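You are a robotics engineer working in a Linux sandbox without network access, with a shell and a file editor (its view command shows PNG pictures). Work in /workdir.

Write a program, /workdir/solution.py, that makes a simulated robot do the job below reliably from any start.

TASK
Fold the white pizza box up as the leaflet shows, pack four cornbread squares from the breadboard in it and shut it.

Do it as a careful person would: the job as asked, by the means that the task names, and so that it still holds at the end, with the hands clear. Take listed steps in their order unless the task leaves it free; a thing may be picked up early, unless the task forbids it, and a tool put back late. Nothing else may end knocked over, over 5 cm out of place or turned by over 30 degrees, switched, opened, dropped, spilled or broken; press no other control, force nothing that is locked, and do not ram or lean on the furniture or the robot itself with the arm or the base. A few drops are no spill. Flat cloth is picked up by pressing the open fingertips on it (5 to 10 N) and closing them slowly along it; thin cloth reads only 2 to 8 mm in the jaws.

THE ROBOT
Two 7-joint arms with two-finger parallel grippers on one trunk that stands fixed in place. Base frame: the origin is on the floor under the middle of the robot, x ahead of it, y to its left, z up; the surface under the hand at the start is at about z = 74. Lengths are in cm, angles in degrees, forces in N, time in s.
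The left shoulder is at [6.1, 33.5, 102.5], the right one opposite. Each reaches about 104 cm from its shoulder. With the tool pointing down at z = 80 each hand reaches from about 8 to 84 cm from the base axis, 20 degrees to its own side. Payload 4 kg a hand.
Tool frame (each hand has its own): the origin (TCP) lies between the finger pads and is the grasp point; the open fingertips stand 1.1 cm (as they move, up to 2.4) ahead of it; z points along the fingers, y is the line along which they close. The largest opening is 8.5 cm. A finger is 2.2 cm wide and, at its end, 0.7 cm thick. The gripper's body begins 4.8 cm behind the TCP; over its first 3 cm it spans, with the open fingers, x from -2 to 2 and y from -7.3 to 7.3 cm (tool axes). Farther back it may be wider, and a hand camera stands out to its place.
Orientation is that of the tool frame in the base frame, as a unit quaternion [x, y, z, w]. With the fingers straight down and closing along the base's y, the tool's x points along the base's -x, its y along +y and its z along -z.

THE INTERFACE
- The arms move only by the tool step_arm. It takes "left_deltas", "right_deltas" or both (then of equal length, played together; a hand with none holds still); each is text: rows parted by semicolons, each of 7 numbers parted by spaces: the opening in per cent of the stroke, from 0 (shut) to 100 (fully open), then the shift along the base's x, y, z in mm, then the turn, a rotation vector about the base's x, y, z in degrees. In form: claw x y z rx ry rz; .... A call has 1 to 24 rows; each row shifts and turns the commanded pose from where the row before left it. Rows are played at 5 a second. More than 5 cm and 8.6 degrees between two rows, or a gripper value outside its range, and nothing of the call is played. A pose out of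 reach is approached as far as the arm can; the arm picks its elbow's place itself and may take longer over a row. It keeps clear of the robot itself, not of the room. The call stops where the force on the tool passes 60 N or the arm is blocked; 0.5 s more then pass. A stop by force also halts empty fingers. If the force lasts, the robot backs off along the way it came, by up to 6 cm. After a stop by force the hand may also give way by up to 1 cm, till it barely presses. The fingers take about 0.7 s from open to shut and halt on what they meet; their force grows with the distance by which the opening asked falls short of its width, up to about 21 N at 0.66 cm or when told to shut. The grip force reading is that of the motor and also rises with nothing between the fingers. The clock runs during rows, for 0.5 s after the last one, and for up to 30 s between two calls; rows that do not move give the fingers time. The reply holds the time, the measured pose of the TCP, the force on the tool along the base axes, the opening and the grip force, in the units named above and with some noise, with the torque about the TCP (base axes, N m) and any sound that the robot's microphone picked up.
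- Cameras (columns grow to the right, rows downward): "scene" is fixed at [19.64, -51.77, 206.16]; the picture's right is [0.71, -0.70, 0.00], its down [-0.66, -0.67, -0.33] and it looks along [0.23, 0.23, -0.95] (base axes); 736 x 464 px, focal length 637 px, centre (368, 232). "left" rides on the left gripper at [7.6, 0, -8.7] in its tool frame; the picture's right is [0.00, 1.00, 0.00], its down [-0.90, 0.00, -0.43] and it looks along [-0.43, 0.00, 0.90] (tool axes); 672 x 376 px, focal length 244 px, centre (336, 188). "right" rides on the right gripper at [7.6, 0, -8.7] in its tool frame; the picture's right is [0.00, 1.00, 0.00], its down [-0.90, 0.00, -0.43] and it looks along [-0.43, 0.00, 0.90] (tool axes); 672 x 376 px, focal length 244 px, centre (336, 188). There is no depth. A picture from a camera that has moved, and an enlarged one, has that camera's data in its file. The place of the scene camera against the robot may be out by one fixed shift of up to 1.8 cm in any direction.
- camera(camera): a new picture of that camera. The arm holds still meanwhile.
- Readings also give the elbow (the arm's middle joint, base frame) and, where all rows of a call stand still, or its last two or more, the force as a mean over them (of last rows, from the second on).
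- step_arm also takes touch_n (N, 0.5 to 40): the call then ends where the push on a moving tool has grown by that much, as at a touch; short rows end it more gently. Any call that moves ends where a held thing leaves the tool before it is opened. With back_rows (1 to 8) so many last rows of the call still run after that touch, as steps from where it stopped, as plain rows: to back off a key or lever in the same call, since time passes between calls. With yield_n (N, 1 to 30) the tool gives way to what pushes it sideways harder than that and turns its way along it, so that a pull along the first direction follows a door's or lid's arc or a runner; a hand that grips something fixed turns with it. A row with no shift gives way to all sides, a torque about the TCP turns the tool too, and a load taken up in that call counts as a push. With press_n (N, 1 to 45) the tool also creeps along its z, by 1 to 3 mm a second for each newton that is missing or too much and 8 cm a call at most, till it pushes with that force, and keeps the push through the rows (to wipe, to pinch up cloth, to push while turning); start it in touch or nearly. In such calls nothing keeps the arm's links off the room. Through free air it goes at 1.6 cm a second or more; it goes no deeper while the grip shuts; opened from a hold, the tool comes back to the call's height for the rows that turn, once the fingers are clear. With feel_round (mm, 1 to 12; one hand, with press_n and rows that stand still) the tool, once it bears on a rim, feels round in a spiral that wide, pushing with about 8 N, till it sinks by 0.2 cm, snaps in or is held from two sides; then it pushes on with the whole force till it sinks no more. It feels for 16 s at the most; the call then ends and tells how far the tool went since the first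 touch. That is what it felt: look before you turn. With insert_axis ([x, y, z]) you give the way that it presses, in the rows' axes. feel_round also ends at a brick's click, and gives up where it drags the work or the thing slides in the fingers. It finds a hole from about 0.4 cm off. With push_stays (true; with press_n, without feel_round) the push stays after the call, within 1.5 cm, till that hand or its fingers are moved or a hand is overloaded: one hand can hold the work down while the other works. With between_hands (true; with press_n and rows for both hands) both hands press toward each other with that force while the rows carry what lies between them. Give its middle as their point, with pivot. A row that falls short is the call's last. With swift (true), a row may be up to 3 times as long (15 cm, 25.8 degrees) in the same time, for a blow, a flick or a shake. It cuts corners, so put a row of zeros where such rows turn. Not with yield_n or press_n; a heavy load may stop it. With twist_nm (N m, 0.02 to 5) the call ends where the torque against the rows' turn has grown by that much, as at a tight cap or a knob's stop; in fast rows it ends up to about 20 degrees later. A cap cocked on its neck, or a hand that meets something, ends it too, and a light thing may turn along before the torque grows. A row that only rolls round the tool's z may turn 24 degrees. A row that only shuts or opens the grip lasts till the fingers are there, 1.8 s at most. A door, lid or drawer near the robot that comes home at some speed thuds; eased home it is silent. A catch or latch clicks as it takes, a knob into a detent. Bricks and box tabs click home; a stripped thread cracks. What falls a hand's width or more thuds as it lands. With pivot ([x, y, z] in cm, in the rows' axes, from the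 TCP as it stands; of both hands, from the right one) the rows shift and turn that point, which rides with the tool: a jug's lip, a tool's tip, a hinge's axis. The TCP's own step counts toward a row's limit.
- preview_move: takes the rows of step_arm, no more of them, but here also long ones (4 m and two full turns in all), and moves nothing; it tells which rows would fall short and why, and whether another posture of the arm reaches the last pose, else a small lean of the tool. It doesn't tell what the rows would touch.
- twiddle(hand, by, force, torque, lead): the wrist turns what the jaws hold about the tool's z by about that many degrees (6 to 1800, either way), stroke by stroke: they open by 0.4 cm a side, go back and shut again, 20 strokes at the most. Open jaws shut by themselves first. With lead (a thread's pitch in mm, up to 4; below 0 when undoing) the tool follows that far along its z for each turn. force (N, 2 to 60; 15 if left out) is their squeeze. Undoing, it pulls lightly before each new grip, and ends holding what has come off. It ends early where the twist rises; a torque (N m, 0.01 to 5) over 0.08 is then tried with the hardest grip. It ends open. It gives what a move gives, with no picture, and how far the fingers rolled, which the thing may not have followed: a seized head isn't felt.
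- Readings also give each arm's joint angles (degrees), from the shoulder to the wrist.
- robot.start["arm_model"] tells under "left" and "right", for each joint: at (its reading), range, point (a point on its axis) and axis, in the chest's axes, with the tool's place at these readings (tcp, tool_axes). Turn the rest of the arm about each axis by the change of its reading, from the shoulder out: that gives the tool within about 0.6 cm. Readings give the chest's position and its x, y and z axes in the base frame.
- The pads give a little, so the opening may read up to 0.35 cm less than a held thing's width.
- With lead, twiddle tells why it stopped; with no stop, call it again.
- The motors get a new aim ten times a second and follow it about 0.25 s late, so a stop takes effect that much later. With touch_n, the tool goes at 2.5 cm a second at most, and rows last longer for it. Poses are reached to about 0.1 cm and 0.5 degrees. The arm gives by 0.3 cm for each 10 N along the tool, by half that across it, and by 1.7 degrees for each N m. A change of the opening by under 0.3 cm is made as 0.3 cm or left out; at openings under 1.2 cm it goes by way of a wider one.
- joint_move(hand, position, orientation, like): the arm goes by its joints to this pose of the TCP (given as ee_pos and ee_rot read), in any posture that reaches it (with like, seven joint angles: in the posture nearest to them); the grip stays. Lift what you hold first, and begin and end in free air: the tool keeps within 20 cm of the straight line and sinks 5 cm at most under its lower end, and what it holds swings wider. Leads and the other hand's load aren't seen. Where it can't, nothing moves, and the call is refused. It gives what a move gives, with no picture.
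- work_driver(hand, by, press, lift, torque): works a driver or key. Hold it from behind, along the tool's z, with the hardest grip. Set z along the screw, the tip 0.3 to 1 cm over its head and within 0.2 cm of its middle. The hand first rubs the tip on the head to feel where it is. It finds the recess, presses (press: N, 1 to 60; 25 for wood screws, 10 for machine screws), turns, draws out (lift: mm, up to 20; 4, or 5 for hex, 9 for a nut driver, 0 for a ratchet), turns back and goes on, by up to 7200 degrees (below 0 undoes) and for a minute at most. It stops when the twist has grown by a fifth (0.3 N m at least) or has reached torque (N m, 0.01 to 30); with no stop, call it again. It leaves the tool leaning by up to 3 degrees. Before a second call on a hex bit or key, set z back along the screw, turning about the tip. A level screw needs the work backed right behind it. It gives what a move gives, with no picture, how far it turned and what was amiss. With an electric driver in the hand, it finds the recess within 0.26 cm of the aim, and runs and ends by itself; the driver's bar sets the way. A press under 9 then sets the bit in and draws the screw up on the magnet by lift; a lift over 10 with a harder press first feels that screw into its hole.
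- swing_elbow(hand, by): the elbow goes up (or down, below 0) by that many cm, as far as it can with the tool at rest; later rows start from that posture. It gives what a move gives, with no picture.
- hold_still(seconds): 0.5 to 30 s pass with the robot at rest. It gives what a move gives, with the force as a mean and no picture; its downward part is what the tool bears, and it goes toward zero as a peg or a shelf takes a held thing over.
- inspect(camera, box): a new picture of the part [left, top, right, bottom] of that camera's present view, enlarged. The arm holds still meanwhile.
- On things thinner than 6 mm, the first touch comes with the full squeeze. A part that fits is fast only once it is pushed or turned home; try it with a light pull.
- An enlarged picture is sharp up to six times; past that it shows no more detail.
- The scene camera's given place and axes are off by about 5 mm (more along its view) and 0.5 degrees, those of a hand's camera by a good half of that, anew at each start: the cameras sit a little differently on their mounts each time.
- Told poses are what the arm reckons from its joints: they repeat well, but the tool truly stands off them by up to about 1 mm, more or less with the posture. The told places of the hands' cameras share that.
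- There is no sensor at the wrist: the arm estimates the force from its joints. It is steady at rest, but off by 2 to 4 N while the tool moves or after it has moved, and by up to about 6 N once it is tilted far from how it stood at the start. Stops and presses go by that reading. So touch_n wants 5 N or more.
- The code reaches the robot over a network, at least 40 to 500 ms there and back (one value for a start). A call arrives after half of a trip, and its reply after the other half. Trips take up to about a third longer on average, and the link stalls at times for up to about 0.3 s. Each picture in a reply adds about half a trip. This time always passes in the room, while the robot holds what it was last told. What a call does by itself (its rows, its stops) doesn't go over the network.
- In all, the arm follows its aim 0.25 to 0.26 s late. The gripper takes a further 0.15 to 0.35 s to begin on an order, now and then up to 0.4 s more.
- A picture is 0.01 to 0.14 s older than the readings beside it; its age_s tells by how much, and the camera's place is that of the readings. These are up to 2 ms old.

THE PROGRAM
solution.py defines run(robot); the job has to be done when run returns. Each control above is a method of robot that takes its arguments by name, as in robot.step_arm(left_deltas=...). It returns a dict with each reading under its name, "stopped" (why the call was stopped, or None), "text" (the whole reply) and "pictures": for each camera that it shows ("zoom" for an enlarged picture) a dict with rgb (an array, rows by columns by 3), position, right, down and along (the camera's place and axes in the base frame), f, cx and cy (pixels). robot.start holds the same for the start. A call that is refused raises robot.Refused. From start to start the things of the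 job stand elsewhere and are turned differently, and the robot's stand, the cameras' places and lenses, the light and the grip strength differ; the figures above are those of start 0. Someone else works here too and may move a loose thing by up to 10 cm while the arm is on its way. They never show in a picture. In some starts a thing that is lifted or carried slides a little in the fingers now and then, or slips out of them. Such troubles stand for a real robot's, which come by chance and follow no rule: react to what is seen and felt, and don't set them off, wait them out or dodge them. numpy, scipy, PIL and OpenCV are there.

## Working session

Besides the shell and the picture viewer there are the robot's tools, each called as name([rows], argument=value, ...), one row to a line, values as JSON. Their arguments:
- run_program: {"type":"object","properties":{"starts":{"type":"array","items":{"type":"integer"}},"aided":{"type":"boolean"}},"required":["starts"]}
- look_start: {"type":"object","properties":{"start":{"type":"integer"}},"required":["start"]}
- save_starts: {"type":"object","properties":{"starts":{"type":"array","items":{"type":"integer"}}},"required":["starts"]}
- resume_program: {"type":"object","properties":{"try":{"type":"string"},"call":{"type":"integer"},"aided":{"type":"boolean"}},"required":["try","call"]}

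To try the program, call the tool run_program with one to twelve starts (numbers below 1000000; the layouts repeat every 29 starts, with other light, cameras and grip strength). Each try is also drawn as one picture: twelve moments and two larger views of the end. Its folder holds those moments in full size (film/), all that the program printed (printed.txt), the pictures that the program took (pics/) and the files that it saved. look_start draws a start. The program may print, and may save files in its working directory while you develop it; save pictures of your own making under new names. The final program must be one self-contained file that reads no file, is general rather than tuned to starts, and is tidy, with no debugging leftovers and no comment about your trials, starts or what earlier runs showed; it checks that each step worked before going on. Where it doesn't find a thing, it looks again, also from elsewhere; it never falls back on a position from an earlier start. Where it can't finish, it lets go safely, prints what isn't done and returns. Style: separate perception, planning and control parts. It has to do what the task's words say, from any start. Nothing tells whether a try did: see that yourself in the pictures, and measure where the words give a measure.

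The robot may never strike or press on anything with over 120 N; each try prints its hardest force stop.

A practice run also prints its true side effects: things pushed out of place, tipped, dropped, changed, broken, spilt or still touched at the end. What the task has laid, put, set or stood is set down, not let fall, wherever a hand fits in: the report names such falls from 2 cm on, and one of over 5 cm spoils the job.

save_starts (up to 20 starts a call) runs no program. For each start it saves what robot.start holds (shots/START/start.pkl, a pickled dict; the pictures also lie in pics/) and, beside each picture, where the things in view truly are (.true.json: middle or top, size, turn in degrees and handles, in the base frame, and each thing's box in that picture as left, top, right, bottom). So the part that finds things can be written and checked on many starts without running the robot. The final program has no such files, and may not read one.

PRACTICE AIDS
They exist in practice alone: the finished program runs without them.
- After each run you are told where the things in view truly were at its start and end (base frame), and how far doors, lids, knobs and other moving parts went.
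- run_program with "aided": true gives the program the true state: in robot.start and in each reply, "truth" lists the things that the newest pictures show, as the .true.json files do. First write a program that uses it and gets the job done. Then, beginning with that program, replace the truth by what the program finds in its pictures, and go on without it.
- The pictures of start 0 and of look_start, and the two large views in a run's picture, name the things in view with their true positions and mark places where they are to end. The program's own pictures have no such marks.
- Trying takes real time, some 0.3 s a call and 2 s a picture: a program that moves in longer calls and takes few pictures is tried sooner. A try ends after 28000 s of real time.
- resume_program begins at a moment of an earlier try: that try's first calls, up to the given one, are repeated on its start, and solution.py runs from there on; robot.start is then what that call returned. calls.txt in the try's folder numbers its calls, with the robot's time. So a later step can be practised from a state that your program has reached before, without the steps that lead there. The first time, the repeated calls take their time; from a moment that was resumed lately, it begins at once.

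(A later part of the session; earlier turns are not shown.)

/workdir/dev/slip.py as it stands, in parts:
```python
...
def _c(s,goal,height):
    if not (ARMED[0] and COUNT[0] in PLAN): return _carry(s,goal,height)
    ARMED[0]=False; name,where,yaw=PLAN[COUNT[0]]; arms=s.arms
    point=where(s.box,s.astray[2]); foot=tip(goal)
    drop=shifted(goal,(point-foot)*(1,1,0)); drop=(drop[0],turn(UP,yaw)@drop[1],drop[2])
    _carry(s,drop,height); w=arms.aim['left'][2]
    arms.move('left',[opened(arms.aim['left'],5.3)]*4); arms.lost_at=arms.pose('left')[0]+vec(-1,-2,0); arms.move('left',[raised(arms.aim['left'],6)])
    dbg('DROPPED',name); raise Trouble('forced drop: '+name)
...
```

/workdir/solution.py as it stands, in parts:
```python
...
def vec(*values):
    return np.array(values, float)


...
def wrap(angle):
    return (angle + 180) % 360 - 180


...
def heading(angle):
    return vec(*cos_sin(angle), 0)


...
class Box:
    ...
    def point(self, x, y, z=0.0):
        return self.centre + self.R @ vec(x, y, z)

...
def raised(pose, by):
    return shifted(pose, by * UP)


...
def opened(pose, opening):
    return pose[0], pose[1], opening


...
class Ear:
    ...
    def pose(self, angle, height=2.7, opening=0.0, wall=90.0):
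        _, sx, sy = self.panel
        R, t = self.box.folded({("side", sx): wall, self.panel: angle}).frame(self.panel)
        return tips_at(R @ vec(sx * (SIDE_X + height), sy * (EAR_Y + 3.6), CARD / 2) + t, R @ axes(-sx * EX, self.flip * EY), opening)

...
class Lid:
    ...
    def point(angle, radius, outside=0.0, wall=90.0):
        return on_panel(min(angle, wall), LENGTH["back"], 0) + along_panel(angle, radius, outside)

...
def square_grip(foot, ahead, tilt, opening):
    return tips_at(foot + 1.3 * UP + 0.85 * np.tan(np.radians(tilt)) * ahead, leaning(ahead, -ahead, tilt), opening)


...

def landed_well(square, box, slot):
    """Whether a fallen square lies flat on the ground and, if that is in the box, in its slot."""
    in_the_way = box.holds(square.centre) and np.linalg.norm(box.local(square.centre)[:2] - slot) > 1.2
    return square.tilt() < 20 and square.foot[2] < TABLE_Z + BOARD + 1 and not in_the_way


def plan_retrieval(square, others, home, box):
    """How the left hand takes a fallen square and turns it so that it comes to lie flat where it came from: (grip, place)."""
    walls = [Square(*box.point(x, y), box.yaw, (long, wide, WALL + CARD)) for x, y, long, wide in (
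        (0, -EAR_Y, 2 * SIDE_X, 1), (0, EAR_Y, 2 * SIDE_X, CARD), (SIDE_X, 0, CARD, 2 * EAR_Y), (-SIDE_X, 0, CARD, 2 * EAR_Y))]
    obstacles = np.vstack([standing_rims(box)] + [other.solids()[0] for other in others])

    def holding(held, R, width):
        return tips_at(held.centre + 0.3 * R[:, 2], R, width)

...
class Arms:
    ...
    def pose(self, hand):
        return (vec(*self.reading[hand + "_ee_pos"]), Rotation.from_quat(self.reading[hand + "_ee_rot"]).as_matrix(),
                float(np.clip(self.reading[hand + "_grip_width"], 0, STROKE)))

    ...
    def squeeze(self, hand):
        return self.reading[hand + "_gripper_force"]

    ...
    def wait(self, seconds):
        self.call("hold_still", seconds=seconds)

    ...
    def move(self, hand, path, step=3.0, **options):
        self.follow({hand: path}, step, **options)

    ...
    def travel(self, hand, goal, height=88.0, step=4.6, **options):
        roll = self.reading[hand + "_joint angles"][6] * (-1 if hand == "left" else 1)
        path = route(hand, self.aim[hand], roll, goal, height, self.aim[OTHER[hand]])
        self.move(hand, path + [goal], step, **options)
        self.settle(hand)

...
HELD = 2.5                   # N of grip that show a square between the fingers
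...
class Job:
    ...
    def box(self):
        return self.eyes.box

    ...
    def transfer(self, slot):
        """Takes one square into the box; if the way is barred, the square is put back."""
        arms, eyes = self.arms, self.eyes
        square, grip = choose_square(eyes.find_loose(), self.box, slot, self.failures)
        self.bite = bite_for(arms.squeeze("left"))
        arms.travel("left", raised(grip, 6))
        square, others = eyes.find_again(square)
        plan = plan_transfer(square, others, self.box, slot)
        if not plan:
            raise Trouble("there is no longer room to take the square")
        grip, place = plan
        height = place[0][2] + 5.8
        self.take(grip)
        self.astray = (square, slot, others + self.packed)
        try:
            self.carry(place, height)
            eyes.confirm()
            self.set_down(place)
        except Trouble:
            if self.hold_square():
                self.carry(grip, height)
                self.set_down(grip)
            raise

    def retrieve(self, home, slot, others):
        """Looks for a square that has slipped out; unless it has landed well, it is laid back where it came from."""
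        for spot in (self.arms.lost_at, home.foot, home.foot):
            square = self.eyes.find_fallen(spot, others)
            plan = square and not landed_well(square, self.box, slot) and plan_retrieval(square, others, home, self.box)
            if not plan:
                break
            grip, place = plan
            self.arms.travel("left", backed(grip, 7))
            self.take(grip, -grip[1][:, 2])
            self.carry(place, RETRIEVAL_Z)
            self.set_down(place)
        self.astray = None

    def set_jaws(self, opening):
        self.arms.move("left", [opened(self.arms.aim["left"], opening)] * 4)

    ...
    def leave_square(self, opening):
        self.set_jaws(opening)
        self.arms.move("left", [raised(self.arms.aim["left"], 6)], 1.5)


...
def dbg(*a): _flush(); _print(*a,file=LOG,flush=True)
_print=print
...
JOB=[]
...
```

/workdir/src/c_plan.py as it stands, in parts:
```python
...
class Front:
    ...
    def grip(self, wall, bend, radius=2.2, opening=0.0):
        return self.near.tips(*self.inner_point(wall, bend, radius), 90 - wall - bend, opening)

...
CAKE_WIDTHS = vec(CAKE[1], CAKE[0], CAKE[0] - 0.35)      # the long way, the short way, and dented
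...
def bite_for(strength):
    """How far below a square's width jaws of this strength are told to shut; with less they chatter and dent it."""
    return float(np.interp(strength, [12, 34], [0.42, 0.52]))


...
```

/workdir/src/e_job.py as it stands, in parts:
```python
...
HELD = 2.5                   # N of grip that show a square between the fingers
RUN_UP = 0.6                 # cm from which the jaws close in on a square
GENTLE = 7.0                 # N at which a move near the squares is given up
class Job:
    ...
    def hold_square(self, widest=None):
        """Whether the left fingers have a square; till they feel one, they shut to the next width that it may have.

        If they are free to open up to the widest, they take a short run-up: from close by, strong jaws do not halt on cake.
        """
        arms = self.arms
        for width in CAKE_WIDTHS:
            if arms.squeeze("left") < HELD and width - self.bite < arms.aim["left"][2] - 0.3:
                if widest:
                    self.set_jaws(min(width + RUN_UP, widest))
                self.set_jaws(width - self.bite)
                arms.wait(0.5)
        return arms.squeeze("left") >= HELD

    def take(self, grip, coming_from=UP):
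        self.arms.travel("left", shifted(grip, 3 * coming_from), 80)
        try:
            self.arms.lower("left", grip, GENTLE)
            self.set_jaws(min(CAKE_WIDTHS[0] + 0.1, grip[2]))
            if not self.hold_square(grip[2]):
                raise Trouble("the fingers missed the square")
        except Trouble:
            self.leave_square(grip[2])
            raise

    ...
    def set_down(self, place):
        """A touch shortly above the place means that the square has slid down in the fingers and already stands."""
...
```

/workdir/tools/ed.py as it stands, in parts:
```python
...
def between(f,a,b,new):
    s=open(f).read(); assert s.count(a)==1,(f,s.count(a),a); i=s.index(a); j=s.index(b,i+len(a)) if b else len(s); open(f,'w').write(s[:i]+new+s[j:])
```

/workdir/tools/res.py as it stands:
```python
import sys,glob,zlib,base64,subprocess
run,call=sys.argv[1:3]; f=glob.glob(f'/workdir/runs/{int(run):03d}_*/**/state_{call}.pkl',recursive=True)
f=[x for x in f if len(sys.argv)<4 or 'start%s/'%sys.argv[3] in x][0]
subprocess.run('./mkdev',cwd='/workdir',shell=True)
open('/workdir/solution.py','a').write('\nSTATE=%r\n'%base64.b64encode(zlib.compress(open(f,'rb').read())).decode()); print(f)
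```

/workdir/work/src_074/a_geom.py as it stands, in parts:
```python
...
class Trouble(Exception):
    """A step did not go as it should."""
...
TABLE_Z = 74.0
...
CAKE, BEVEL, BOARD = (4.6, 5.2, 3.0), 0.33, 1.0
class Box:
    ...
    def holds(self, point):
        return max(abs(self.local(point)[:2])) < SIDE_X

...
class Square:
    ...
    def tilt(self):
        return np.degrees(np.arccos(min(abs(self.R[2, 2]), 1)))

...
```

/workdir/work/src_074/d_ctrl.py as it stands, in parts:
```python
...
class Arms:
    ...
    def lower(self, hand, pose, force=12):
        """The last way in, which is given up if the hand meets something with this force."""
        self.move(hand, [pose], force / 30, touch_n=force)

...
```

```bash
cd /workdir; cat runs/076_start87/bench.txt
```

```text
0.2 4.16 1.3:4.37/11 1.3:4.37/11 1.3:4.37/11 1.3:4.37/11 1.3:4.37/11 1.3:4.37/11 1.3:4.37/11 4.7:4.37/11
0.2 4.16 1.5:4.37/11 1.5:4.37/11 1.5:4.37/11 1.5:4.37/11 1.5:4.37/11 1.5:4.37/11 1.5:4.37/11 4.8:4.37/11
0.2 4.16 2.0:4.37/10 2.0:4.37/10 2.0:4.37/10 2.0:4.37/10 2.0:4.37/10 2.0:4.37/10 2.0:4.37/10 5.3:4.37/10
0.2 4.16 2.0:4.37/11 2.0:4.37/11 2.0:4.37/11 2.0:4.37/11 2.0:4.37/11 2.0:4.37/11 2.0:4.37/11 5.4:4.37/11
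0.2 4.76 2.4:4.39/22 2.4:4.39/22 2.4:4.39/22 2.4:4.39/22 2.4:4.39/22 2.4:4.39/22 2.4:4.39/22 5.7:4.81/0
0 4.16 1.9:4.37/11 1.9:4.37/11 1.9:4.37/11 1.9:4.37/11 1.9:4.37/11 1.9:4.37/11 1.9:4.37/11 5.3:4.37/11
0 4.16 2.2:4.37/10 2.2:4.37/10 2.2:4.37/10 2.2:4.37/10 2.2:4.37/10 2.2:4.37/10 2.2:4.37/10 5.6:4.37/10
0 4.16 2.0:4.37/10 2.0:4.37/10 2.0:4.37/10 2.0:4.37/10 2.0:4.37/10 2.0:4.37/10 2.0:4.37/10 5.5:4.37/10
0 4.16 1.6:4.37/11 1.6:4.37/11 1.6:4.37/11 1.6:4.37/11 1.6:4.37/11 1.6:4.37/11 1.6:4.37/11 5.1:4.37/12
0 4.76 2.1:4.99/8 2.1:4.99/8 2.1:4.99/8 2.1:4.99/8 2.1:4.99/8 2.1:4.99/8 2.1:4.99/8 5.5:4.99/9
0 4.76 1.4:4.47/27 1.4:4.47/27 1.4:4.47/27 1.4:4.47/27 1.4:4.47/27 1.4:4.47/27 1.4:4.47/27 4.8:4.73/2
0.2 4.30 1.4:4.39/8 1.4:4.39/8 1.4:4.39/8 1.4:4.39/8 1.4:4.39/8 1.4:4.39/8 1.4:4.39/8 4.9:4.39/7
0.2 4.30 1.6:4.39/8 1.6:4.39/8 1.6:4.39/8 1.6:4.39/8 1.6:4.39/8 1.6:4.39/8 1.6:4.39/8 5.0:4.39/7
0.2 4.30 1.3:4.45/6 1.3:4.45/6 1.3:4.45/6 1.3:4.45/6 1.3:4.45/6 1.3:4.45/6 1.3:4.45/6 4.6:4.45/5
0.2 4.30 1.3:4.45/5 1.3:4.45/5 1.3:4.45/5 1.3:4.45/5 1.3:4.45/5 1.3:4.45/5 1.3:4.45/5 4.7:4.45/6
0.2 4.90 1.5:4.99/6 1.5:4.99/6 1.5:4.99/6 1.5:4.99/6 1.5:4.99/6 1.5:4.99/6 1.5:4.99/6 5.1:4.99/7
0.2 4.90 1.5:4.99/6 1.5:4.99/6 1.5:4.99/6 1.5:4.99/6 1.5:4.99/6 1.5:4.99/6 1.5:4.99/6 4.8:4.99/6
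0.2 4.90 1.2:5.04/5 1.2:5.04/5 1.2:5.04/5 1.2:5.04/5 1.2:5.04/5 1.2:5.04/5 1.2:5.04/5 4.6:5.04/5
0.2 4.90 1.3:5.04/5 1.3:5.04/5 1.3:5.04/5 1.3:5.04/5 1.3:5.04/5 1.3:5.04/5 1.3:5.04/5 4.7:5.04/5
0 4.30 1.3:4.45/5 1.3:4.45/5 1.3:4.45/5 1.3:4.45/5 1.3:4.45/5 1.3:4.45/5 1.3:4.45/5 4.6:4.45/4
0 4.30 1.6:3.93/22 1.6:3.93/22 1.6:3.93/22 1.6:3.93/22 1.6:3.93/22 1.6:3.93/22 1.6:3.93/22 4.9:4.37/0
0 4.90 1.5:4.99/7 1.5:4.99/7 1.5:4.99/7 1.5:4.99/7 1.5:4.99/7 1.5:4.99/7 1.5:4.99/7 5.0:4.99/7
0 4.90 1.5:4.99/6 1.5:4.99/6 1.5:4.99/6 1.5:4.99/6 1.5:4.99/6 1.5:4.99/6 1.5:4.99/6 5.0:4.99/7
0 4.90 1.3:4.99/6 1.3:4.99/6 1.3:4.99/6 1.3:4.99/6 1.3:4.99/6 1.3:4.99/6 1.3:4.99/6 4.7:4.99/6
0 4.90 1.3:5.04/5 1.3:5.04/5 1.3:5.04/5 1.3:5.04/5 1.3:5.04/5 1.3:5.04/5 1.3:5.04/5 4.7:5.04/5
```

```bash
cd /workdir; cat > dev/g10.py <<'E'

def run(robot):
    F=open('bench.txt','w'); j=Job(robot); a=j.arms; h='left'
    def show(t0): r=a.reading; return '%.1f:%.2f/%.0f%s'%(r['time_s']-t0,r['left_grip_width'],r['left_gripper_force'],'!'*bool(r.get('stopped')))
    a.travel(h,raised(opened(a.aim[h],8),0),92)
    for (x,y,yaw),(dzs,bite) in zip(SQS,(((-2,),0.42),((-2,2,-2,2,-2,2,-2),0.42),((-2,),0.42),((-2,2,-2,2,-2,2,-2),0.42))):
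      for quarter,W in ((0,4.6),(1,5.2)):
        head=min((yaw-90+90*quarter+k for k in (0,180)),key=lambda d:abs(wrap(d+40)))
        g=square_grip(vec(x,y,75),heading(head),10,W); wide=max(W+0.9,6.1)
        a.travel(h,raised(opened(g,wide),6),86); a.move(h,[opened(g,wide)],1.0); out=[]
        for n in range(16):
            a.move(h,[raised(opened(g,W+0.7),0.2)]*3); t0=a.reading['time_s']
            a.call('step_arm',left_deltas='; '.join('%.4f 0 0 %.2f 0 0 0'%(100*(W-bite)/8.5,dz) for dz in dzs)); a.aim[h]=opened(g,W-bite); o=show(t0)
            a.wait(1.5); out.append(o+'>'+show(t0)[4:]); bad=a.squeeze(h)<2.5; j.set_jaws(W+0.7)
            if bad: break
        _print(len(dzs),'%.2f'%(W-bite),*out,file=F,flush=True)
        j.set_jaws(wide); a.move(h,[raised(a.aim[h],7)])
    a.move(h,[raised(a.aim[h],15)])
SQS=((50.7,4.8,98),(60.5,-2.5,97),(51.3,-3.2,94),(59.9,5.5,92))
E
python3 tools/res.py 62 369 87 && cat dev/g10.py >> solution.py
```

```text
/workdir/runs/062_start87/state_369.pkl
```

resume_program(try="062_start87", call=369)

```text
start 87: the program ran to its end; ended at 1121 s after 118 calls; force stops 0; side effects: cornbread broken; cornbread broken; cornbread broken; cornbread broken; picture: runs/077_start87/film.png
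truly, at the start (base frame, cm): white pizza box middle [63.1, -27.6, 74.2], turned 161.0 degrees; cornbread square middle [50.7, 4.8, 76.5], turned 98.0 degrees; white pizza box inside top [63.1, -27.7, 74.3], turned 161.0 degrees; cornbread square middle [60.5, -2.5, 76.5], turned 97.0 degrees; cornbread square middle [51.3, -3.2, 76.5], turned 94.0 degrees; cornbread square middle [59.9, 5.5, 76.5], turned 92.0 degrees; white pizza box right back ear middle [48.9, -35.0, 74.2], turned to -0.0 degrees (shut 90.0, open 0.0); white pizza box back wall middle [59.4, -38.6, 74.2], turned to -0.1 degrees (shut 90.0, open 0.0); white pizza box right lid wing middle [46.2, -46.2, 74.1], turned to 0.0 degrees (shut 90.0, open 0.0); white pizza box right side middle [52.6, -24.0, 74.2], turned to -0.0 degrees (shut 90.0, open 0.0); white pizza box lid middle [55.9, -49.1, 74.1], turned to 0.1 degrees (shut 90.0, open 0.0); breadboard middle [55.6, 1.1, 74.5], turned 95.0 degrees; napkin middle [55.7, 22.2, 75.8], its own corners [[59.8, 24.4, 74.1], [65.3, 18.4, 74.1], [57.2, 13.3, 74.1], [44.6, 31.0, 74.1]], 29% lying open; white pizza box left back ear middle [70.0, -42.1, 74.2], turned to -0.0 degrees (shut 90.0, open 0.0); white pizza box left lid wing middle [65.4, -52.7, 74.1], turned to 0.0 degrees (shut 90.0, open 0.0); white pizza box left side middle [73.7, -31.1, 74.2], turned to -0.0 degrees (shut 90.0, open 0.0)
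truly, at the end (base frame, cm): white pizza box middle [47.6, -19.9, 74.1], turned -179.0 degrees; cornbread square middle [50.8, 4.8, 76.5], turned 98.0 degrees; white pizza box inside top [47.6, -20.0, 74.3], turned -179.0 degrees; cornbread square middle [60.5, -2.6, 76.5], turned 97.0 degrees; cornbread square middle [51.3, -3.3, 76.5], turned 94.0 degrees; cornbread square middle [59.9, 5.5, 76.5], turned 92.0 degrees; white pizza box lid flap middle [47.9, -46.4, 90.1], turned to 49.3 degrees (shut 90.0, open 0.0); white pizza box right lid wing middle [39.7, -38.7, 84.4], turned to 94.4 degrees (shut 90.0, open 0.0); white pizza box lid middle [47.8, -39.6, 82.7], turned to -0.2 degrees (shut 90.0, open 0.0); breadboard middle [55.6, 1.1, 74.5], turned 95.0 degrees; white pizza box left lid wing middle [55.9, -38.6, 84.4], turned to 94.2 degrees (shut 90.0, open 0.0); white pizza box wall top middle [47.6, -11.0, 79.1], turned to 79.7 degrees (shut 90.0, open 0.0); napkin middle [55.7, 22.2, 75.8], its own corners [[59.8, 24.4, 74.1], [65.3, 18.4, 74.1], [57.2, 13.3, 74.1], [44.6, 31.0, 74.1]], 29% lying open; white pizza box front wall middle [47.5, -10.7, 76.6], turned to 89.5 degrees (shut 90.0, open 0.0); white pizza box inner wall middle [47.6, -11.4, 76.8], turned to 99.4 degrees (shut 90.0, open 0.0); white pizza box right back ear middle [41.7, -29.0, 76.7], turned to 84.5 degrees (shut 90.0, open 0.0)
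truly, parts that move: white pizza box right back ear turns from 90 (shut) to 0 (open) degrees: -0 at the start, -0 to 84.5 on the way, 84.5 at the end; white pizza box back wall turns from 90 (shut) to 0 (open) degrees: -0.1 at the start, -0.1 to 39 on the way, 39 at the end; white pizza box right lid wing turns from 90 (shut) to 0 (open) degrees: 0 at the start, 0 to 94.4 on the way, 94.4 at the end; white pizza box right side turns from 90 (shut) to 0 (open) degrees: -0 at the start, -0 to 88.7 on the way, 88.7 at the end; white pizza box lid turns from 90 (shut) to 0 (open) degrees: 0.1 at the start, -0.2 to 0.1 on the way, -0.2 at the end; white pizza box left back ear turns from 90 (shut) to 0 (open) degrees: -0 at the start, -0 to 85.1 on the way, 85.1 at the end; white pizza box left lid wing turns from 90 (shut) to 0 (open) degrees: 0 at the start, 0 to 94.2 on the way, 94.2 at the end; white pizza box left side turns from 90 (shut) to 0 (open) degrees: -0 at the start, -0 to 89.2 on the way, 89.2 at the end
```

```bash
cd /workdir; cat runs/077_start87/bench.txt
```

```text
1 4.18 1.4:4.39/8>4.39/8 1.4:4.37/10>4.37/10 1.4:4.32/17>4.37/9 1.4:4.37/6>4.37/11 1.4:4.37/11>4.37/10 1.4:4.32/6>4.37/11 1.4:4.32/16>4.16/0
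1 4.78 1.4:4.89/15>4.81/0
7 4.18 2.1:4.37/11>4.37/11 2.5:4.52/0!>4.24/0
7 4.78 2.8:5.41/2!>4.84/0
1 4.18 1.4:4.37/13>4.37/10 1.5:4.37/13>4.37/10 1.5:4.32/15>4.29/3 1.5:4.24/4>4.24/3 1.5:3.93/28>4.16/2
1 4.78 1.4:4.99/6>4.97/9 1.4:4.89/15>4.84/2
7 4.18 2.6:4.21/0!>4.21/1
7 4.78 2.4:4.89/3!>4.84/4 2.0:4.84/0!>4.84/0
```

```bash
cd /workdir; python3 - <<'E'
import sys; sys.path.insert(0,'tools'); from ed import *
sub(E,'''            self.set_jaws(min(CAKE_WIDTHS[0] + 0.1, grip[2]))
''','')
sub(C,'[12, 34], [0.42, 0.52]','[12, 28, 34], [0.42, 0.48, 0.56]')
sub(C,'with less they chatter and dent it.','with less they may lurch and crush it.')
sub(E,'RUN_UP = 0.6 ','RUN_UP = 0.5 ')
sub(E,'they take a short run-up: from close by, strong jaws do not halt on cake.','they take a short run-up, after which they halt on cake more surely.')
E
cat dev/drop.py | head -20; ls dev; cat tools/sq; grep -n "SEEN" runs/062_start82/log.txt | tail -4 | cut -c1-200
```

```text
def true_squares():
    return [t for t in TR.get('sq',[])]
def drop_at(job,square,others,point,yaw_to):
    arms=job.arms; job.bite=bite_for(arms.squeeze('left')) if arms.width('left')<0.3 else job.bite
    grip,place=plan_transfer(square,others,job.box,SLOTS[0])
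    arms.travel('left',raised(grip,6)); job.take(grip); height=place[0][2]+5.8
    goal=shifted(place,(point-job.box.point(*SLOTS[0]))*(1,1,0)); goal=(goal[0],turn(UP,yaw_to)@goal[1],goal[2])
    job.carry(goal,height)
    if yaw_to==0 and DROP_PLACE[0]: job.set_down(place); return
    arms.move('left',[opened(arms.aim['left'],5.3)]*4); arms.move('left',[raised(arms.aim['left'],6)])
DROP_PLACE=[False]
def record(job,point,name):
    out=[]
    ahead=unit((point-SHOULDER['left'])*(1,1,0)); side=np.cross(UP,ahead)
    for off in (0*EX,11*side,-11*side):
        job.eyes.view_from('left',point*(1,1,0)+TABLE_Z*UP,30*UP+off,ahead); out.append(N[0])
    dbg('REC',name,out,[(t['centre'],t['yaw'],t['tilt'],t['foot_top_z']) for t in true_squares()])
def experiment(job):
    b=job.box; sq=sorted(job.eyes.find_loose(),key=lambda q:np.linalg.norm(q.foot-b.centre))
dbg.py
drop.py
dropA.py
dropB.py
dropC.py
dropD.py
e1.py
e10.py
e11.py
e12.py
e13.py
e14.py
e15.py
e16.py
e17.py
e18.py
e19.py
e2.py
e20.py
e21.py
e22.py
e23.py
e24.py
e3.py
e4.py
e5.py
e6.py
e7.py
e8.py
e9.py
g1.py
g10.py
g2.py
g3.py
g4.py
g5.py
g6.py
g7.py
g8.py
g9.py
hook.py
j1.py
j2.py
j3.py
lib0.py
m1.py
old_c_plan.py
old_d_ctrl.py
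probe.py
s1.py
slip.py
slipA.py
t_plan.py
upto_front.py
#!/bin/sh
sed 's/ J\[[^]]*\]//; s/ \(bw\|fw\|iw\|l[a-z]*\|r[a-z]*\|wt\)=-\?[0-9]*//g; s/ | ([-0-9. ]*)/ |/; s/the commanded pose.*//' runs/$1/log.txt | awk -v a=${2:-0} -v b=${3:-9999} '{if(match($0,/^#[0-9]+/))n=substr($0,2,RLENGTH-1)+0} n>=a&&n<=b' | grep -E "${4:-.}" | cut -c1-${5:-210}
576:#468 SEEN t=1217 (48.2 -20.5 180) fw=92 iw=95 lbe=83 lf=58 lfe=90 llw=102 ls=92 rbe=83 rfe=90 rlw=94 rs=93 wt=85
622:#506 SEEN t=1309 (48.1 -20.7 180) bw=35 fw=92 iw=95 l=5 lbe=83 lf=55 lfe=90 llw=99 ls=93 rbe=83 rfe=90 rlw=98 rs=91 wt=85
740:#602 SEEN t=1531 (48.1 -20.8 180) bw=36 fw=92 iw=95 l=4 lbe=83 lf=55 lfe=90 llw=99 ls=93 rbe=83 rfe=90 rlw=97 rs=91 wt=85
782:#638 SEEN t=1623 (48.0 -20.7 180) bw=86 fw=92 iw=95 l=92 lbe=83 lf=88 lfe=90 llw=99 ls=92 rbe=83 rfe=90 rlw=97 rs=95 wt=85
```

```bash
cd /workdir; cat > dev/slipB.py <<'E'
PLAN={1:('wall in',lambda b,q:b.point(3,W+1.2),-10),3:('on packed',lambda b,q:q[-1].foot+vec(0.8,0.5,0),15),5:('in slot',lambda b,q:b.point(*JOB[0].astray[1]),0)}
E
python3 tools/res.py 62 506 82 && cat dev/slip.py dev/slipB.py >> solution.py; python3 -c "import ast;ast.parse(open('solution.py').read())"
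```

```text
/workdir/runs/062_start82/state_506.pkl
```

resume_program(try="062_start82", call=506, aided=true)

```text
start 82: the program ran to its end; ended at 2050 s after 321 calls; force stops 0; side effects: cornbread was dropped, not set down; cornbread square was let fall 5 cm into its place; picture: runs/078_start82/film.png
truly, at the start (base frame, cm): white pizza box middle [70.0, -28.9, 74.1], turned 146.0 degrees; cornbread square middle [70.5, 5.0, 76.5], turned 80.0 degrees; white pizza box inside top [69.9, -29.1, 74.3], turned 146.0 degrees; cornbread square middle [60.4, -1.8, 76.5], turned 82.0 degrees; cornbread square middle [61.3, 6.1, 76.5], turned 86.0 degrees; cornbread square middle [69.6, -2.9, 76.5], turned 85.0 degrees; white pizza box right back ear middle [54.3, -32.4, 74.1], turned to 0.0 degrees (shut 90.0, open 0.0); white pizza box right side middle [60.8, -22.7, 74.1], turned to 0.0 degrees (shut 90.0, open 0.0); breadboard middle [65.5, 1.6, 74.5], turned 83.0 degrees; napkin middle [65.7, 22.2, 75.8], its own corners [[69.8, 24.4, 74.1], [75.3, 18.4, 74.1], [67.2, 13.4, 74.1], [54.6, 31.0, 74.1]], 29% lying open; white pizza box right lid wing middle [48.7, -42.4, 74.1], turned to 0.0 degrees (shut 90.0, open 0.0); white pizza box back wall middle [63.5, -38.6, 74.1], turned to -0.0 degrees (shut 90.0, open 0.0); white pizza box right front ear middle [67.3, -13.0, 74.1], turned to -0.0 degrees (shut 90.0, open 0.0); white pizza box lid middle [57.3, -47.8, 74.1], turned to 0.0 degrees (shut 90.0, open 0.0); white pizza box front wall middle [76.5, -19.3, 74.1], turned to -0.0 degrees (shut 90.0, open 0.0); white pizza box wall top middle [78.0, -17.0, 74.1], turned to -0.0 degrees (shut 90.0, open 0.0)
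truly, at the end (base frame, cm): white pizza box middle [48.1, -20.7, 74.1], turned 180.0 degrees; cornbread square middle [51.7, -24.4, 75.8], turned 179.0 degrees; white pizza box inside top [48.1, -20.8, 74.3], turned 180.0 degrees; cornbread square middle [44.8, -17.8, 75.8], turned -1.0 degrees; cornbread square middle [44.7, -24.4, 75.8], turned -1.0 degrees; cornbread square middle [51.5, -17.7, 75.8], turned 0.0 degrees; white pizza box right back ear middle [42.1, -29.5, 76.6], turned to 89.4 degrees (shut 90.0, open 0.0); white pizza box back wall middle [48.0, -29.9, 76.6], turned to 87.5 degrees (shut 90.0, open 0.0); white pizza box left back ear middle [53.9, -29.6, 76.6], turned to 89.4 degrees (shut 90.0, open 0.0); white pizza box lid middle [48.1, -21.4, 78.9], turned to 93.2 degrees (shut 90.0, open 0.0); napkin middle [65.7, 22.2, 75.8], its own corners [[69.8, 24.4, 74.1], [75.3, 18.4, 74.1], [67.2, 13.4, 74.1], [54.6, 31.0, 74.1]], 29% lying open; white pizza box right lid wing middle [40.0, -21.0, 77.0], turned to 93.6 degrees (shut 90.0, open 0.0); white pizza box right side middle [39.4, -20.6, 76.6], turned to 89.3 degrees (shut 90.0, open 0.0); white pizza box wall top middle [48.1, -11.8, 79.1], turned to 87.5 degrees (shut 90.0, open 0.0); white pizza box left side middle [56.7, -20.7, 76.6], turned to 89.3 degrees (shut 90.0, open 0.0); white pizza box front wall middle [48.1, -11.5, 76.6], turned to 89.4 degrees (shut 90.0, open 0.0)
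truly, parts that move: white pizza box right back ear turns from 90 (shut) to 0 (open) degrees: 0 at the start, -27.9 to 141.5 on the way, 89.4 at the end; white pizza box right side turns from 90 (shut) to 0 (open) degrees: 0 at the start, 0 to 146.6 on the way, 89.3 at the end; white pizza box right lid wing turns from 90 (shut) to 0 (open) degrees: 0 at the start, 0 to 158.9 on the way, 93.6 at the end; white pizza box back wall turns from 90 (shut) to 0 (open) degrees: -0 at the start, -0.5 to 90.5 on the way, 87.5 at the end; white pizza box right front ear turns from 90 (shut) to 0 (open) degrees: -0 at the start, -27.9 to 141.6 on the way, 89.6 at the end; white pizza box lid turns from 90 (shut) to 0 (open) degrees: 0 at the start, -0.4 to 93.2 on the way, 93.2 at the end; white pizza box front wall turns from 90 (shut) to 0 (open) degrees: -0 at the start, -0 to 90.6 on the way, 89.4 at the end; white pizza box wall top turns from 90 (shut) to 0 (open) degrees: -0 at the start, -0 to 89.2 on the way, 87.5 at the end
Trying again, because forced drop: wall in.
Trying again, because forced drop: on packed.
Trying again, because forced drop: in slot.
END t=2049 calls=321 real=2707
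```

```bash
cd /workdir; cat runs/078_start82/printed.txt | cut -c1-200; tools/sq 078_start82 0 9999 "DROPPED|FALLEN|RETRIEVAL|Trying|SQ|stopped|SEEN" 260
```

```text
Trying again, because forced drop: wall in.
Trying again, because forced drop: on packed.
Trying again, because forced drop: in slot.
END t=2049 calls=321 real=2707
#1 t=1315 view_from/travel  | SQ[(70.5,5.0,76.5,80,0),(60.4,-1.8,76.5,82,0),(61.3,6.1,76.5,86,0),(69.6,-2.9,76.5,85,0)]
#10 t=1334 hold_square/set_jaws L e(0,-0.1,0) F(1,-1,1) w4.76/0 | SQ[(69.6,-3.0,76.5,86,0)]
#15 t=1342 _c/carry L e(0,-0.1,0.1) F(1,0,-2) w4.45/7 | SQ[(69.6,-3.0,81.7,86,0)]
#16 t=1347 carry/travel L e(0,0,0) F(1,0,-1) w4.45/6 | SQ[(45.0,-13.1,81.7,170,0)]
#17 t=1349 transfer/_c L e(0,0,0) F(1,0,0) w5.29/0 | SQ[(45.3,-15.7,76.9,179,90)]
DROPPED wall in
#24 Trying again, because forced drop: wall in.
#44 SEEN t=1404 (48.1 -20.7 180)
FALLEN ([45.3, -15.6, 76.8], 90, 0) true [([45.3, -15.7, 76.9], -1.0, 90), ([60.4, -1.8, 76.5], 82.0, 0), ([61.3, 6.1, 76.5], 86.0, 0), ([70.5, 5.0, 76.5], 80.0, 0)]
RETRIEVAL [(-20, 90, [45.3, -15.0, 78.5], np.float64(6.1)), (50, 30, [68.2, -3.7, 78.7], np.float64(4.6))]
#57 t=1437 hold_square/set_jaws L e(0.1,0,0.1) F(0,0,1) w4.73/0 | SQ[(45.4,-15.7,76.9,179,90)]
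#60 t=1443 hold_square/set_jaws L e(0.1,0,0.1) F(1,0,2) w4.40/7 | SQ[(45.4,-15.7,76.9,0,90)]
#62 t=1446 _c/carry L e(0,0,0.1) F(2,-2,-2) w4.40/7 | SQ[(45.4,-15.7,83.8,0,90)]
#63 t=1451 carry/travel L e(0,0,0) F(0,-2,-2) w4.40/8 | SQ[(69.5,-2.9,84.3,120,160)]
#64 t=1457 set_down/lower L e(0,0,0) F(1,-3,0) w4.40/8 | SQ[(69.4,-2.9,78.8,120,160)]
#65 t=1459 set_down/lower L e(0,0,-0.1) F(2,-2,0) w4.40/8 | SQ[(69.5,-2.9,77.4,120,160)]
#66 t=1462 leave_square/set_jaws L e(0,0,0) F(2,-2,0) w5.29/0 | SQ[(69.1,-3.0,76.5,121,180)]
FALLEN ([69.1, -3.1, 76.5], 1, 120) true [([69.1, -3.0, 76.5], -59.0, 180), ([60.4, -1.8, 76.5], 82.0, 0), ([61.3, 6.1, 76.5], 86.0, 0), ([70.5, 5.0, 76.5], 80.0, 0)]
#90 t=1515 _c/carry L e(0,0,0.1) F(2,-1,-1) w4.45/7 | SQ[(69.0,-3.0,81.7,121,180)]
#91 t=1520 carry/travel L e(0,0,0) F(1,0,-1) w4.45/6 | SQ[(51.6,-24.3,81.7,0,180)]
#93 t=1527 set_down/lower L e(0.1,0,-0.2) F(1,0,2) w4.45/7 | SQ[(51.6,-24.3,76.1,0,179)]
#94 t=1528 set_down/lower L e(0.1,0,0) F(2,0,4) w4.45/7 | SQ[(51.6,-24.3,75.8,0,180)]
#109 t=1560 hold_square/set_jaws L e(0,0,0.1) F(-1,-1,0) w4.45/7 | SQ[(70.5,5.0,76.5,81,0)]
#111 t=1563 _c/carry L e(0,0,0) F(1,-1,-1) w4.45/6 | SQ[(70.5,5.0,81.6,81,0)]
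#112 t=1569 carry/travel L e(0,0,0) F(1,0,-1) w4.45/7 | SQ[(52.6,-24.0,81.7,15,0)]
#113 t=1571 transfer/_c L e(0,0,0) F(1,1,0) w5.29/0 | SQ[(51.7,-24.4,75.8,179,180),(52.9,-24.2,78.8,14,0)]
DROPPED on packed
#120 Trying again, because forced drop: on packed.
#141 SEEN t=1628 (48.1 -20.8 180)
FALLEN ([53.0, -24.3, 78.8], 1, 14) true [([51.7, -24.4, 75.8], 179.0, 180), ([52.9, -24.2, 78.8], 14.0, 0), ([61.3, 6.1, 76.5], 86.0, 0), ([60.4, -1.8, 76.5], 82.0, 0)]
RETRIEVAL [(40, 13, [51.9, -24.6, 80.1], np.float64(6.7)), (40, 30, [69.3, 4.4, 78.1], np.float64(5.2))]
#154 t=1662 hold_square/set_jaws L e(0,-0.1,0.1) F(1,-2,0) w5.01/7 | SQ[(51.7,-24.5,75.8,179,180),(53.0,-24.4,78.8,14,0)]
#155 t=1663 take/hold_square L e(0,-0.1,0.1) F(1,-2,0) w5.01/7 | SQ[(53.0,-24.3,78.8,14,0)]
#156 t=1665 _c/carry L e(0,-0.1,0.1) F(0,-3,-2) w5.01/7 | SQ[(53.0,-24.3,84.2,14,0)]
#157 t=1670 carry/travel L e(0,0,0) F(0,-3,-2) w5.01/6 | SQ[(70.4,4.9,84.2,30,1)]
#158 t=1676 set_down/lower L e(0.1,0,-0.1) F(0,-1,-1) w5.01/7 | SQ[(70.4,4.9,78.7,30,1)]
#159 t=1678 set_down/lower L e(0.1,-0.1,-0.1) F(0,-2,0) w5.01/6 | SQ[(70.4,4.9,76.6,30,1)]
#160 t=1681 leave_square/set_jaws L e(0.2,-0.1,-0.1) F(0,-2,0) w5.88/0 | SQ[(70.4,4.9,76.5,30,0)]
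FALLEN ([70.4, 4.9, 76.5], 1, 30) true [([51.7, -24.5, 75.8], 179.0, 180), ([70.4, 4.9, 76.5], 30.0, 0), ([61.3, 6.1, 76.5], 86.0, 0), ([60.4, -1.8, 76.5], 82.0, 0)]
#182 t=1730 hold_square/set_jaws L e(0,0,0) F(-1,-2,0) w4.45/7 | SQ[(60.4,-1.9,76.5,83,0)]
#184 t=1733 _c/carry L e(0,0,0) F(1,-1,0) w4.45/6 | SQ[(60.4,-1.9,81.7,83,0)]
#185 t=1737 carry/travel L e(0,0,0) F(0,-1,0) w4.45/7 | SQ[(44.7,-24.3,81.6,0,0)]
#187 t=1744 set_down/lower L e(0,0,0.1) F(0,1,-2) w4.45/7 | SQ[(44.7,-24.4,76.2,179,0)]
#188 t=1745 set_down/lower L e(0,0,0.1) F(0,0,0) w4.45/7 | SQ[(44.7,-24.4,76.0,179,0)]
#189 t=1748 leave_square/set_jaws L e(0.1,0,0.1) F(0,0,-1) w5.15/0 | SQ[(44.7,-24.4,75.8,179,0)]
#203 t=1778 hold_square/set_jaws L e(0,0,0) F(0,0,2) w4.45/6 | SQ[(61.4,6.0,76.5,87,0)]
#205 t=1781 _c/carry L e(-0.1,0,0) F(3,0,0) w4.45/6 | SQ[(61.3,6.0,81.6,87,0)]
#206 t=1785 carry/travel L e(0,0,0) F(2,0,0) w4.45/7 | SQ[(51.5,-17.7,81.6,0,0)]
#207 t=1788 transfer/_c L e(0,0,0) F(2,0,1) w5.29/0 | SQ[(51.5,-17.7,75.8,0,0)]
DROPPED in slot
#214 Trying again, because forced drop: in slot.
#234 SEEN t=1841 (48.1 -20.7 180)
FALLEN ([51.5, -17.8, 75.9], 1, 1) true [([51.7, -24.5, 75.8], 179.0, 180), ([70.4, 4.9, 76.5], 30.0, 0), ([44.7, -24.4, 75.8], -1.0, 0), ([51.5, -17.7, 75.8], 0.0, 0)]
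#257 t=1892 _c/carry L e(0,0,0) F(1,1,0) w4.45/7 | SQ[(70.3,4.9,81.6,30,0)]
#258 t=1897 carry/travel L e(0,0,0) F(1,-1,1) w4.45/7 | SQ[(44.7,-17.8,81.6,179,0)]
#260 t=1904 set_down/lower L e(0,-0.1,-0.1) F(2,-1,0) w4.45/7 | SQ[(44.7,-17.8,76.1,179,0)]
#261 t=1905 set_down/lower L e(0,-0.1,0) F(1,0,2) w4.45/8 | SQ[(44.7,-17.9,75.8,179,0)]
#283 SEEN t=1953 (48.1 -20.7 180)
#305 t=2009 shut/tuck_flap L e(0,0.1,-0.2) F(2,4,-1) w0.00/20 R e(0,-0.2,0) F(-1,-2,4) w7.67/4 | SQ[(44.8,-17.9,75.8,179,0)]
#306 t=2012 shut/tuck_flap L e(0,0,0) F(-1,-1,-1) w0.00/24 R e(0,0,0) F(0,1,1) w7.56/1 | stopped in row 6 (right hand): the held thing left the tool; 
#307 t=2013 shut/tuck_flap L e(0,0,0) F(0,0,0) w0.00/24 R e(0,-0.1,0) F(0,2,-1) w7.53/0 | SQ[(44.8,-17.8,75.8,179,0)]
#309 t=2018 <module>/shut L e(0,0,0.1) F(2,2,1) w0.00/20 R e(0,-0.1,0.2) F(1,2,-1) w7.53/0 | SQ[(44.7,-17.8,75.8,179,0)]
#319 SEEN t=2045 (48.1 -20.7 180)
```

```bash
cd /workdir; python3 - <<'E'
import sys; sys.path.insert(0,'tools'); from ed import *
between(C,'def landed_well(','def plan_retrieval(','''def landed_well(square, box):
    """Whether a fallen square lies flat outside the box, where it can be taken like any other."""
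    return square.tilt() < 20 and square.foot[2] < TABLE_Z + BOARD + 1 and not box.holds(square.centre)


''')
sub(E,'self.astray = (square, slot, others + self.packed)','self.astray = (square, others + self.packed)')
sub(E,'def retrieve(self, home, slot, others):','def retrieve(self, home, others):')
sub(E,'landed_well(square, self.box, slot)','landed_well(square, self.box)')
sub(E,'''        self.astray = None
        self.leave_square(arms.aim["left"][2] + self.bite + 0.6)
''','''        slipped = arms.squeeze("left") < HELD
        self.leave_square(arms.aim["left"][2] + self.bite + 0.6)
        if slipped:
            raise Trouble("the square slipped out on its way down")
        self.astray = None
''')
E
sed -i 's/s.astray\[2\]/s.astray[1]/' dev/slip.py
cat > dev/slipC.py <<'E'
_tt=Job.transfer; SLOT=[None]
def _t2(s,slot): SLOT[0]=slot; return _tt(s,slot)
Job.transfer=_t2
_sd=Job.set_down
def _s2(s,place):
    if ARMED[0] and COUNT[0]==LOWER:
        ARMED[0]=False; a=s.arms; w=a.aim['left'][2]; a.move('left',[raised(a.aim['left'],-0.3)]); s.set_jaws(5.2); s.set_jaws(w); a.lost_at=a.pose('left')[0]; dbg('DROPPED in lowering')
    return _sd(s,place)
Job.set_down=_s2
LOWER=2
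PLAN={5:('in slot',lambda b,q:b.point(*SLOT[0]),0)}
E
python3 tools/res.py 62 506 82 && cat dev/slip.py dev/slipC.py >> solution.py; python3 -c "import ast;ast.parse(open('solution.py').read())"; grep -n "def holds" -A6 src/a_geom.py
```

```text
/workdir/runs/062_start82/state_506.pkl
138:    def holds(self, point):
139-        return max(abs(self.local(point)[:2])) < SIDE_X
140-
141-    def frame(self, panel):
142-        """(R, t) that takes the flat blank's coordinates on this panel into the room."""
143-        parent, crease, out, _ = PANELS[panel]
144-        if parent is None:
```

resume_program(try="062_start82", call=506, aided=true)

```text
start 82: the program ran to its end; ended at 1644 s after 143 calls; force stops 0; side effects: cornbread square was let fall 5 cm into its place; picture: runs/079_start82/film.png
truly, at the start (base frame, cm): white pizza box middle [70.0, -28.9, 74.1], turned 146.0 degrees; cornbread square middle [70.5, 5.0, 76.5], turned 80.0 degrees; white pizza box inside top [69.9, -29.1, 74.3], turned 146.0 degrees; cornbread square middle [60.4, -1.8, 76.5], turned 82.0 degrees; cornbread square middle [61.3, 6.1, 76.5], turned 86.0 degrees; cornbread square middle [69.6, -2.9, 76.5], turned 85.0 degrees; white pizza box right back ear middle [54.3, -32.4, 74.1], turned to 0.0 degrees (shut 90.0, open 0.0); white pizza box right side middle [60.8, -22.7, 74.1], turned to 0.0 degrees (shut 90.0, open 0.0); breadboard middle [65.5, 1.6, 74.5], turned 83.0 degrees; napkin middle [65.7, 22.2, 75.8], its own corners [[69.8, 24.4, 74.1], [75.3, 18.4, 74.1], [67.2, 13.4, 74.1], [54.6, 31.0, 74.1]], 29% lying open; white pizza box right lid wing middle [48.7, -42.4, 74.1], turned to 0.0 degrees (shut 90.0, open 0.0); white pizza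 box back wall middle [63.5, -38.6, 74.1], turned to -0.0 degrees (shut 90.0, open 0.0); white pizza box right front ear middle [67.3, -13.0, 74.1], turned to -0.0 degrees (shut 90.0, open 0.0); white pizza box lid middle [57.3, -47.8, 74.1], turned to 0.0 degrees (shut 90.0, open 0.0); white pizza box front wall middle [76.5, -19.3, 74.1], turned to -0.0 degrees (shut 90.0, open 0.0); white pizza box wall top middle [78.0, -17.0, 74.1], turned to -0.0 degrees (shut 90.0, open 0.0)
truly, at the end (base frame, cm): white pizza box middle [48.0, -20.6, 74.1], turned 180.0 degrees; cornbread square middle [51.5, -24.3, 75.8], turned 0.0 degrees; white pizza box inside top [48.0, -20.7, 74.3], turned 180.0 degrees; cornbread square middle [44.8, -24.3, 75.8], turned 0.0 degrees; cornbread square middle [51.5, -17.7, 75.8], turned -1.0 degrees; cornbread square middle [44.8, -17.7, 75.8], turned 0.0 degrees; white pizza box right back ear middle [42.0, -29.4, 76.6], turned to 89.4 degrees (shut 90.0, open 0.0); white pizza box back wall middle [47.9, -29.8, 76.6], turned to 87.5 degrees (shut 90.0, open 0.0); white pizza box left back ear middle [53.9, -29.5, 76.6], turned to 89.4 degrees (shut 90.0, open 0.0); white pizza box lid middle [48.0, -21.3, 78.9], turned to 93.4 degrees (shut 90.0, open 0.0); napkin middle [65.7, 22.2, 75.8], its own corners [[69.8, 24.4, 74.1], [75.3, 18.4, 74.1], [67.2, 13.4, 74.1], [54.6, 31.0, 74.1]], 29% lying open; white pizza box right lid wing middle [39.9, -20.9, 77.0], turned to 93.6 degrees (shut 90.0, open 0.0); white pizza box right side middle [39.3, -20.5, 76.6], turned to 89.4 degrees (shut 90.0, open 0.0); white pizza box wall top middle [48.1, -11.7, 79.1], turned to 87.6 degrees (shut 90.0, open 0.0); white pizza box left side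 middle [56.7, -20.6, 76.6], turned to 89.4 degrees (shut 90.0, open 0.0); white pizza box front wall middle [48.1, -11.4, 76.6], turned to 89.4 degrees (shut 90.0, open 0.0)
truly, parts that move: white pizza box right back ear turns from 90 (shut) to 0 (open) degrees: 0 at the start, 0 to 90 on the way, 89.4 at the end; white pizza box right side turns from 90 (shut) to 0 (open) degrees: 0 at the start, 0 to 89.4 on the way, 89.4 at the end; white pizza box right lid wing turns from 90 (shut) to 0 (open) degrees: 0 at the start, 0 to 94.2 on the way, 93.6 at the end; white pizza box back wall turns from 90 (shut) to 0 (open) degrees: -0 at the start, -0 to 90.5 on the way, 87.5 at the end; white pizza box right front ear turns from 90 (shut) to 0 (open) degrees: -0 at the start, -0 to -0 on the way, -0 at the end; white pizza box lid turns from 90 (shut) to 0 (open) degrees: 0 at the start, -0.3 to 93.4 on the way, 93.4 at the end; white pizza box front wall turns from 90 (shut) to 0 (open) degrees: -0 at the start, -0 to 90.5 on the way, 89.4 at the end; white pizza box wall top turns from 90 (shut) to 0 (open) degrees: -0 at the start, -0 to 87.6 on the way, 87.6 at the end
END t=1644 calls=143 real=427
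```

```bash
cd /workdir; cat runs/079_start82/printed.txt | cut -c1-200; tools/sq 079_start82 0 9999 "DROPPED|FALLEN|RETRIEVAL|Trying|stopped|SEEN|set_down" 200
```

```text
END t=1644 calls=143 real=427
#18 t=1353 set_down/lower L e(0,0,-0.1) F(1,-1,0) w4.45/7 | SQ[(51.5,-24.4,76.1,0,1)]
#19 t=1354 set_down/lower L e(0,-0.1,0.1) F(0,0,1) w4.45/6 | SQ[(51.5,-24.4,75.8,0,0)]
#21 t=1358 set_down/leave_square L e(-0.1,0,0) F(0,-1,-1) w5.21/0 |
DROPPED in lowering
#43 t=1409 set_down/lower L e(0,-0.1,-3.9) F(2,-1,0) w4.45/5 | SQ[(44.8,-24.5,75.8,0,0)] stopped in row 21 (left hand): the force on the tool changed by as much as was asked; 
#45 t=1413 set_down/leave_square L e(0,0.1,0.1) F(0,0,0) w5.15/0 |
#63 t=1454 set_down/lower L e(0,0.1,0) F(0,-1,0) w4.45/6 | SQ[(51.5,-17.8,76.3,179,0)]
#64 t=1456 set_down/lower L e(0,0,0) F(0,0,1) w4.45/7 | SQ[(51.5,-17.8,75.9,179,0)]
#66 t=1460 set_down/leave_square L e(0,0,0.1) F(1,0,-2) w5.21/0 |
#84 t=1501 set_down/lower L e(0,0.1,0) F(1,0,0) w4.45/7 | SQ[(44.7,-17.8,76.1,179,0)]
#85 t=1502 set_down/lower L e(0,0.1,0) F(1,0,1) w4.45/7 | SQ[(44.7,-17.8,75.9,179,0)]
#87 t=1506 set_down/leave_square L e(0,0,0.1) F(0,0,-1) w5.15/0 |
#106 SEEN t=1549 (48.0 -20.7 180)
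#128 t=1606 shut/tuck_flap L e(0,0,0) F(1,-1,-1) w0.00/24 R e(0,0,0) F(1,2,2) w7.53/1 | stopped in row 5 (right hand): the held thing left the tool; 
#141 SEEN t=1640 (48.1 -20.6 180)
```

```bash
cd /workdir; grep -l "set_down.*held thing" runs/0[56]*/log.txt; grep -h "held thing" runs/05[5-9]*/log.txt runs/060*/log.txt runs/062*/log.txt | awk '{print $3}' | sort | uniq -c; ls -l --time-style=full-iso runs/078_start82/pics | awk '{print $7}' | cut -c1-8 | sort -u | head -3; awk 'NR>506{d=$2-p; if(d>20) print $1, d, $4} {p=$2}' runs/078_start82/calls.txt | tr '\n' ';'; cat work/t47.py | head -30
```

```text
      4 <module>/shut
      3 carry/travel
      8 fold_front/lock_front_wall
     31 shut/tuck_flap
      2 transfer/carry
      2 transfer/take

00:00:00
__name__='x'; exec(open('work/t46.py').read())
HOME={'065_start87':[(51.4,-3.2),(60.5,-2.5),(50.7,4.8)],'066_start87':[(51.4,-3.2),(60.5,-2.5),(50.7,4.8)],'068_start84':[(61.7,7.8),(69.7,7.0)],'069_start82':[(60.4,-1.8),(69.6,-2.9),(61.3,6.1)]}
def lean(p): return np.degrees(np.arccos(-p[1][2,2]))*(1 if p[1][2,0]>0 else -1)
for c in CASES:
    t,o=split(c); others=[as_sq(q) for q in o]; sq=as_sq(t); box=c[4]['B']; home=Square(*HOME[c[0]][c[5]],75,0)
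    t0=time.time(); p=plan_retrieval(sq,others,home,box)
    s='none'
    if p:
        g,pl=p; s='grip lean %.0f az %.0f open %.1f roll %.0f | place lean %.0f az %.0f z %.1f residual %.0f'%(lean(g),azimuth(g[1][:,0]),g[2],wrist_roll('left',g),lean(pl),azimuth(pl[1][:,0]),pl[0][2],Square(0,0,0,0,tumble=pl[1]@g[1].T@sq.R).tilt())
    print(c[0][:3],c[1],np.round(box.local(sq.centre),1),'well',landed_well(sq,box,SLOTS[0]),'%.1fs'%(time.time()-t0),s)
```

```bash
cd /workdir; python3 - <<'E'
import sys; sys.path.insert(0,'tools'); from ed import *
between(E,'    def set_down(self, place):','    def leave_square(','''    def set_down(self, place):
        """A touch shortly above the place means that the square has slid down in the fingers and already stands."""
        arms = self.arms
        last_loss = arms.lost_at
        try:
            arms.lower("left", opened(place, arms.aim["left"][2]), GENTLE)
        except Trouble:
            if arms.pose("left")[0][2] > place[0][2] + 1.8 and arms.lost_at is last_loss:
                raise
        self.leave_square(arms.aim["left"][2] + self.bite + 0.6)
        if arms.lost_at is not last_loss:
            raise Trouble("the square slipped out on its way down")
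        self.astray = None

''')
E
sed -n '/def transfer/,/def set_jaws/p' src/e_job.py
```

```text
    def transfer(self, slot):
        """Takes one square into the box; if the way is barred, the square is put back."""
        arms, eyes = self.arms, self.eyes
        square, grip = choose_square(eyes.find_loose(), self.box, slot, self.failures)
        self.bite = bite_for(arms.squeeze("left"))
        arms.travel("left", raised(grip, 6))
        square, others = eyes.find_again(square)
        plan = plan_transfer(square, others, self.box, slot)
        if not plan:
            raise Trouble("there is no longer room to take the square")
        grip, place = plan
        height = place[0][2] + 5.8
        self.take(grip)
        self.astray = (square, others + self.packed)
        try:
            self.carry(place, height)
            eyes.confirm()
            self.set_down(place)
        except Trouble:
            if self.hold_square():
                self.carry(grip, height)
                self.set_down(grip)
            raise

    def retrieve(self, home, others):
        """Looks for a square that has slipped out; unless it has landed well, it is laid back where it came from."""
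        for spot in (self.arms.lost_at, home.foot, home.foot):
            square = self.eyes.find_fallen(spot, others)
            plan = square and not landed_well(square, self.box) and plan_retrieval(square, others, home, self.box)
            if not plan:
                break
            grip, place = plan
            self.arms.travel("left", backed(grip, 7))
            self.take(grip, -grip[1][:, 2])
            self.carry(place, RETRIEVAL_Z)
            self.set_down(place)
        self.astray = None

    def set_jaws(self, opening):
```

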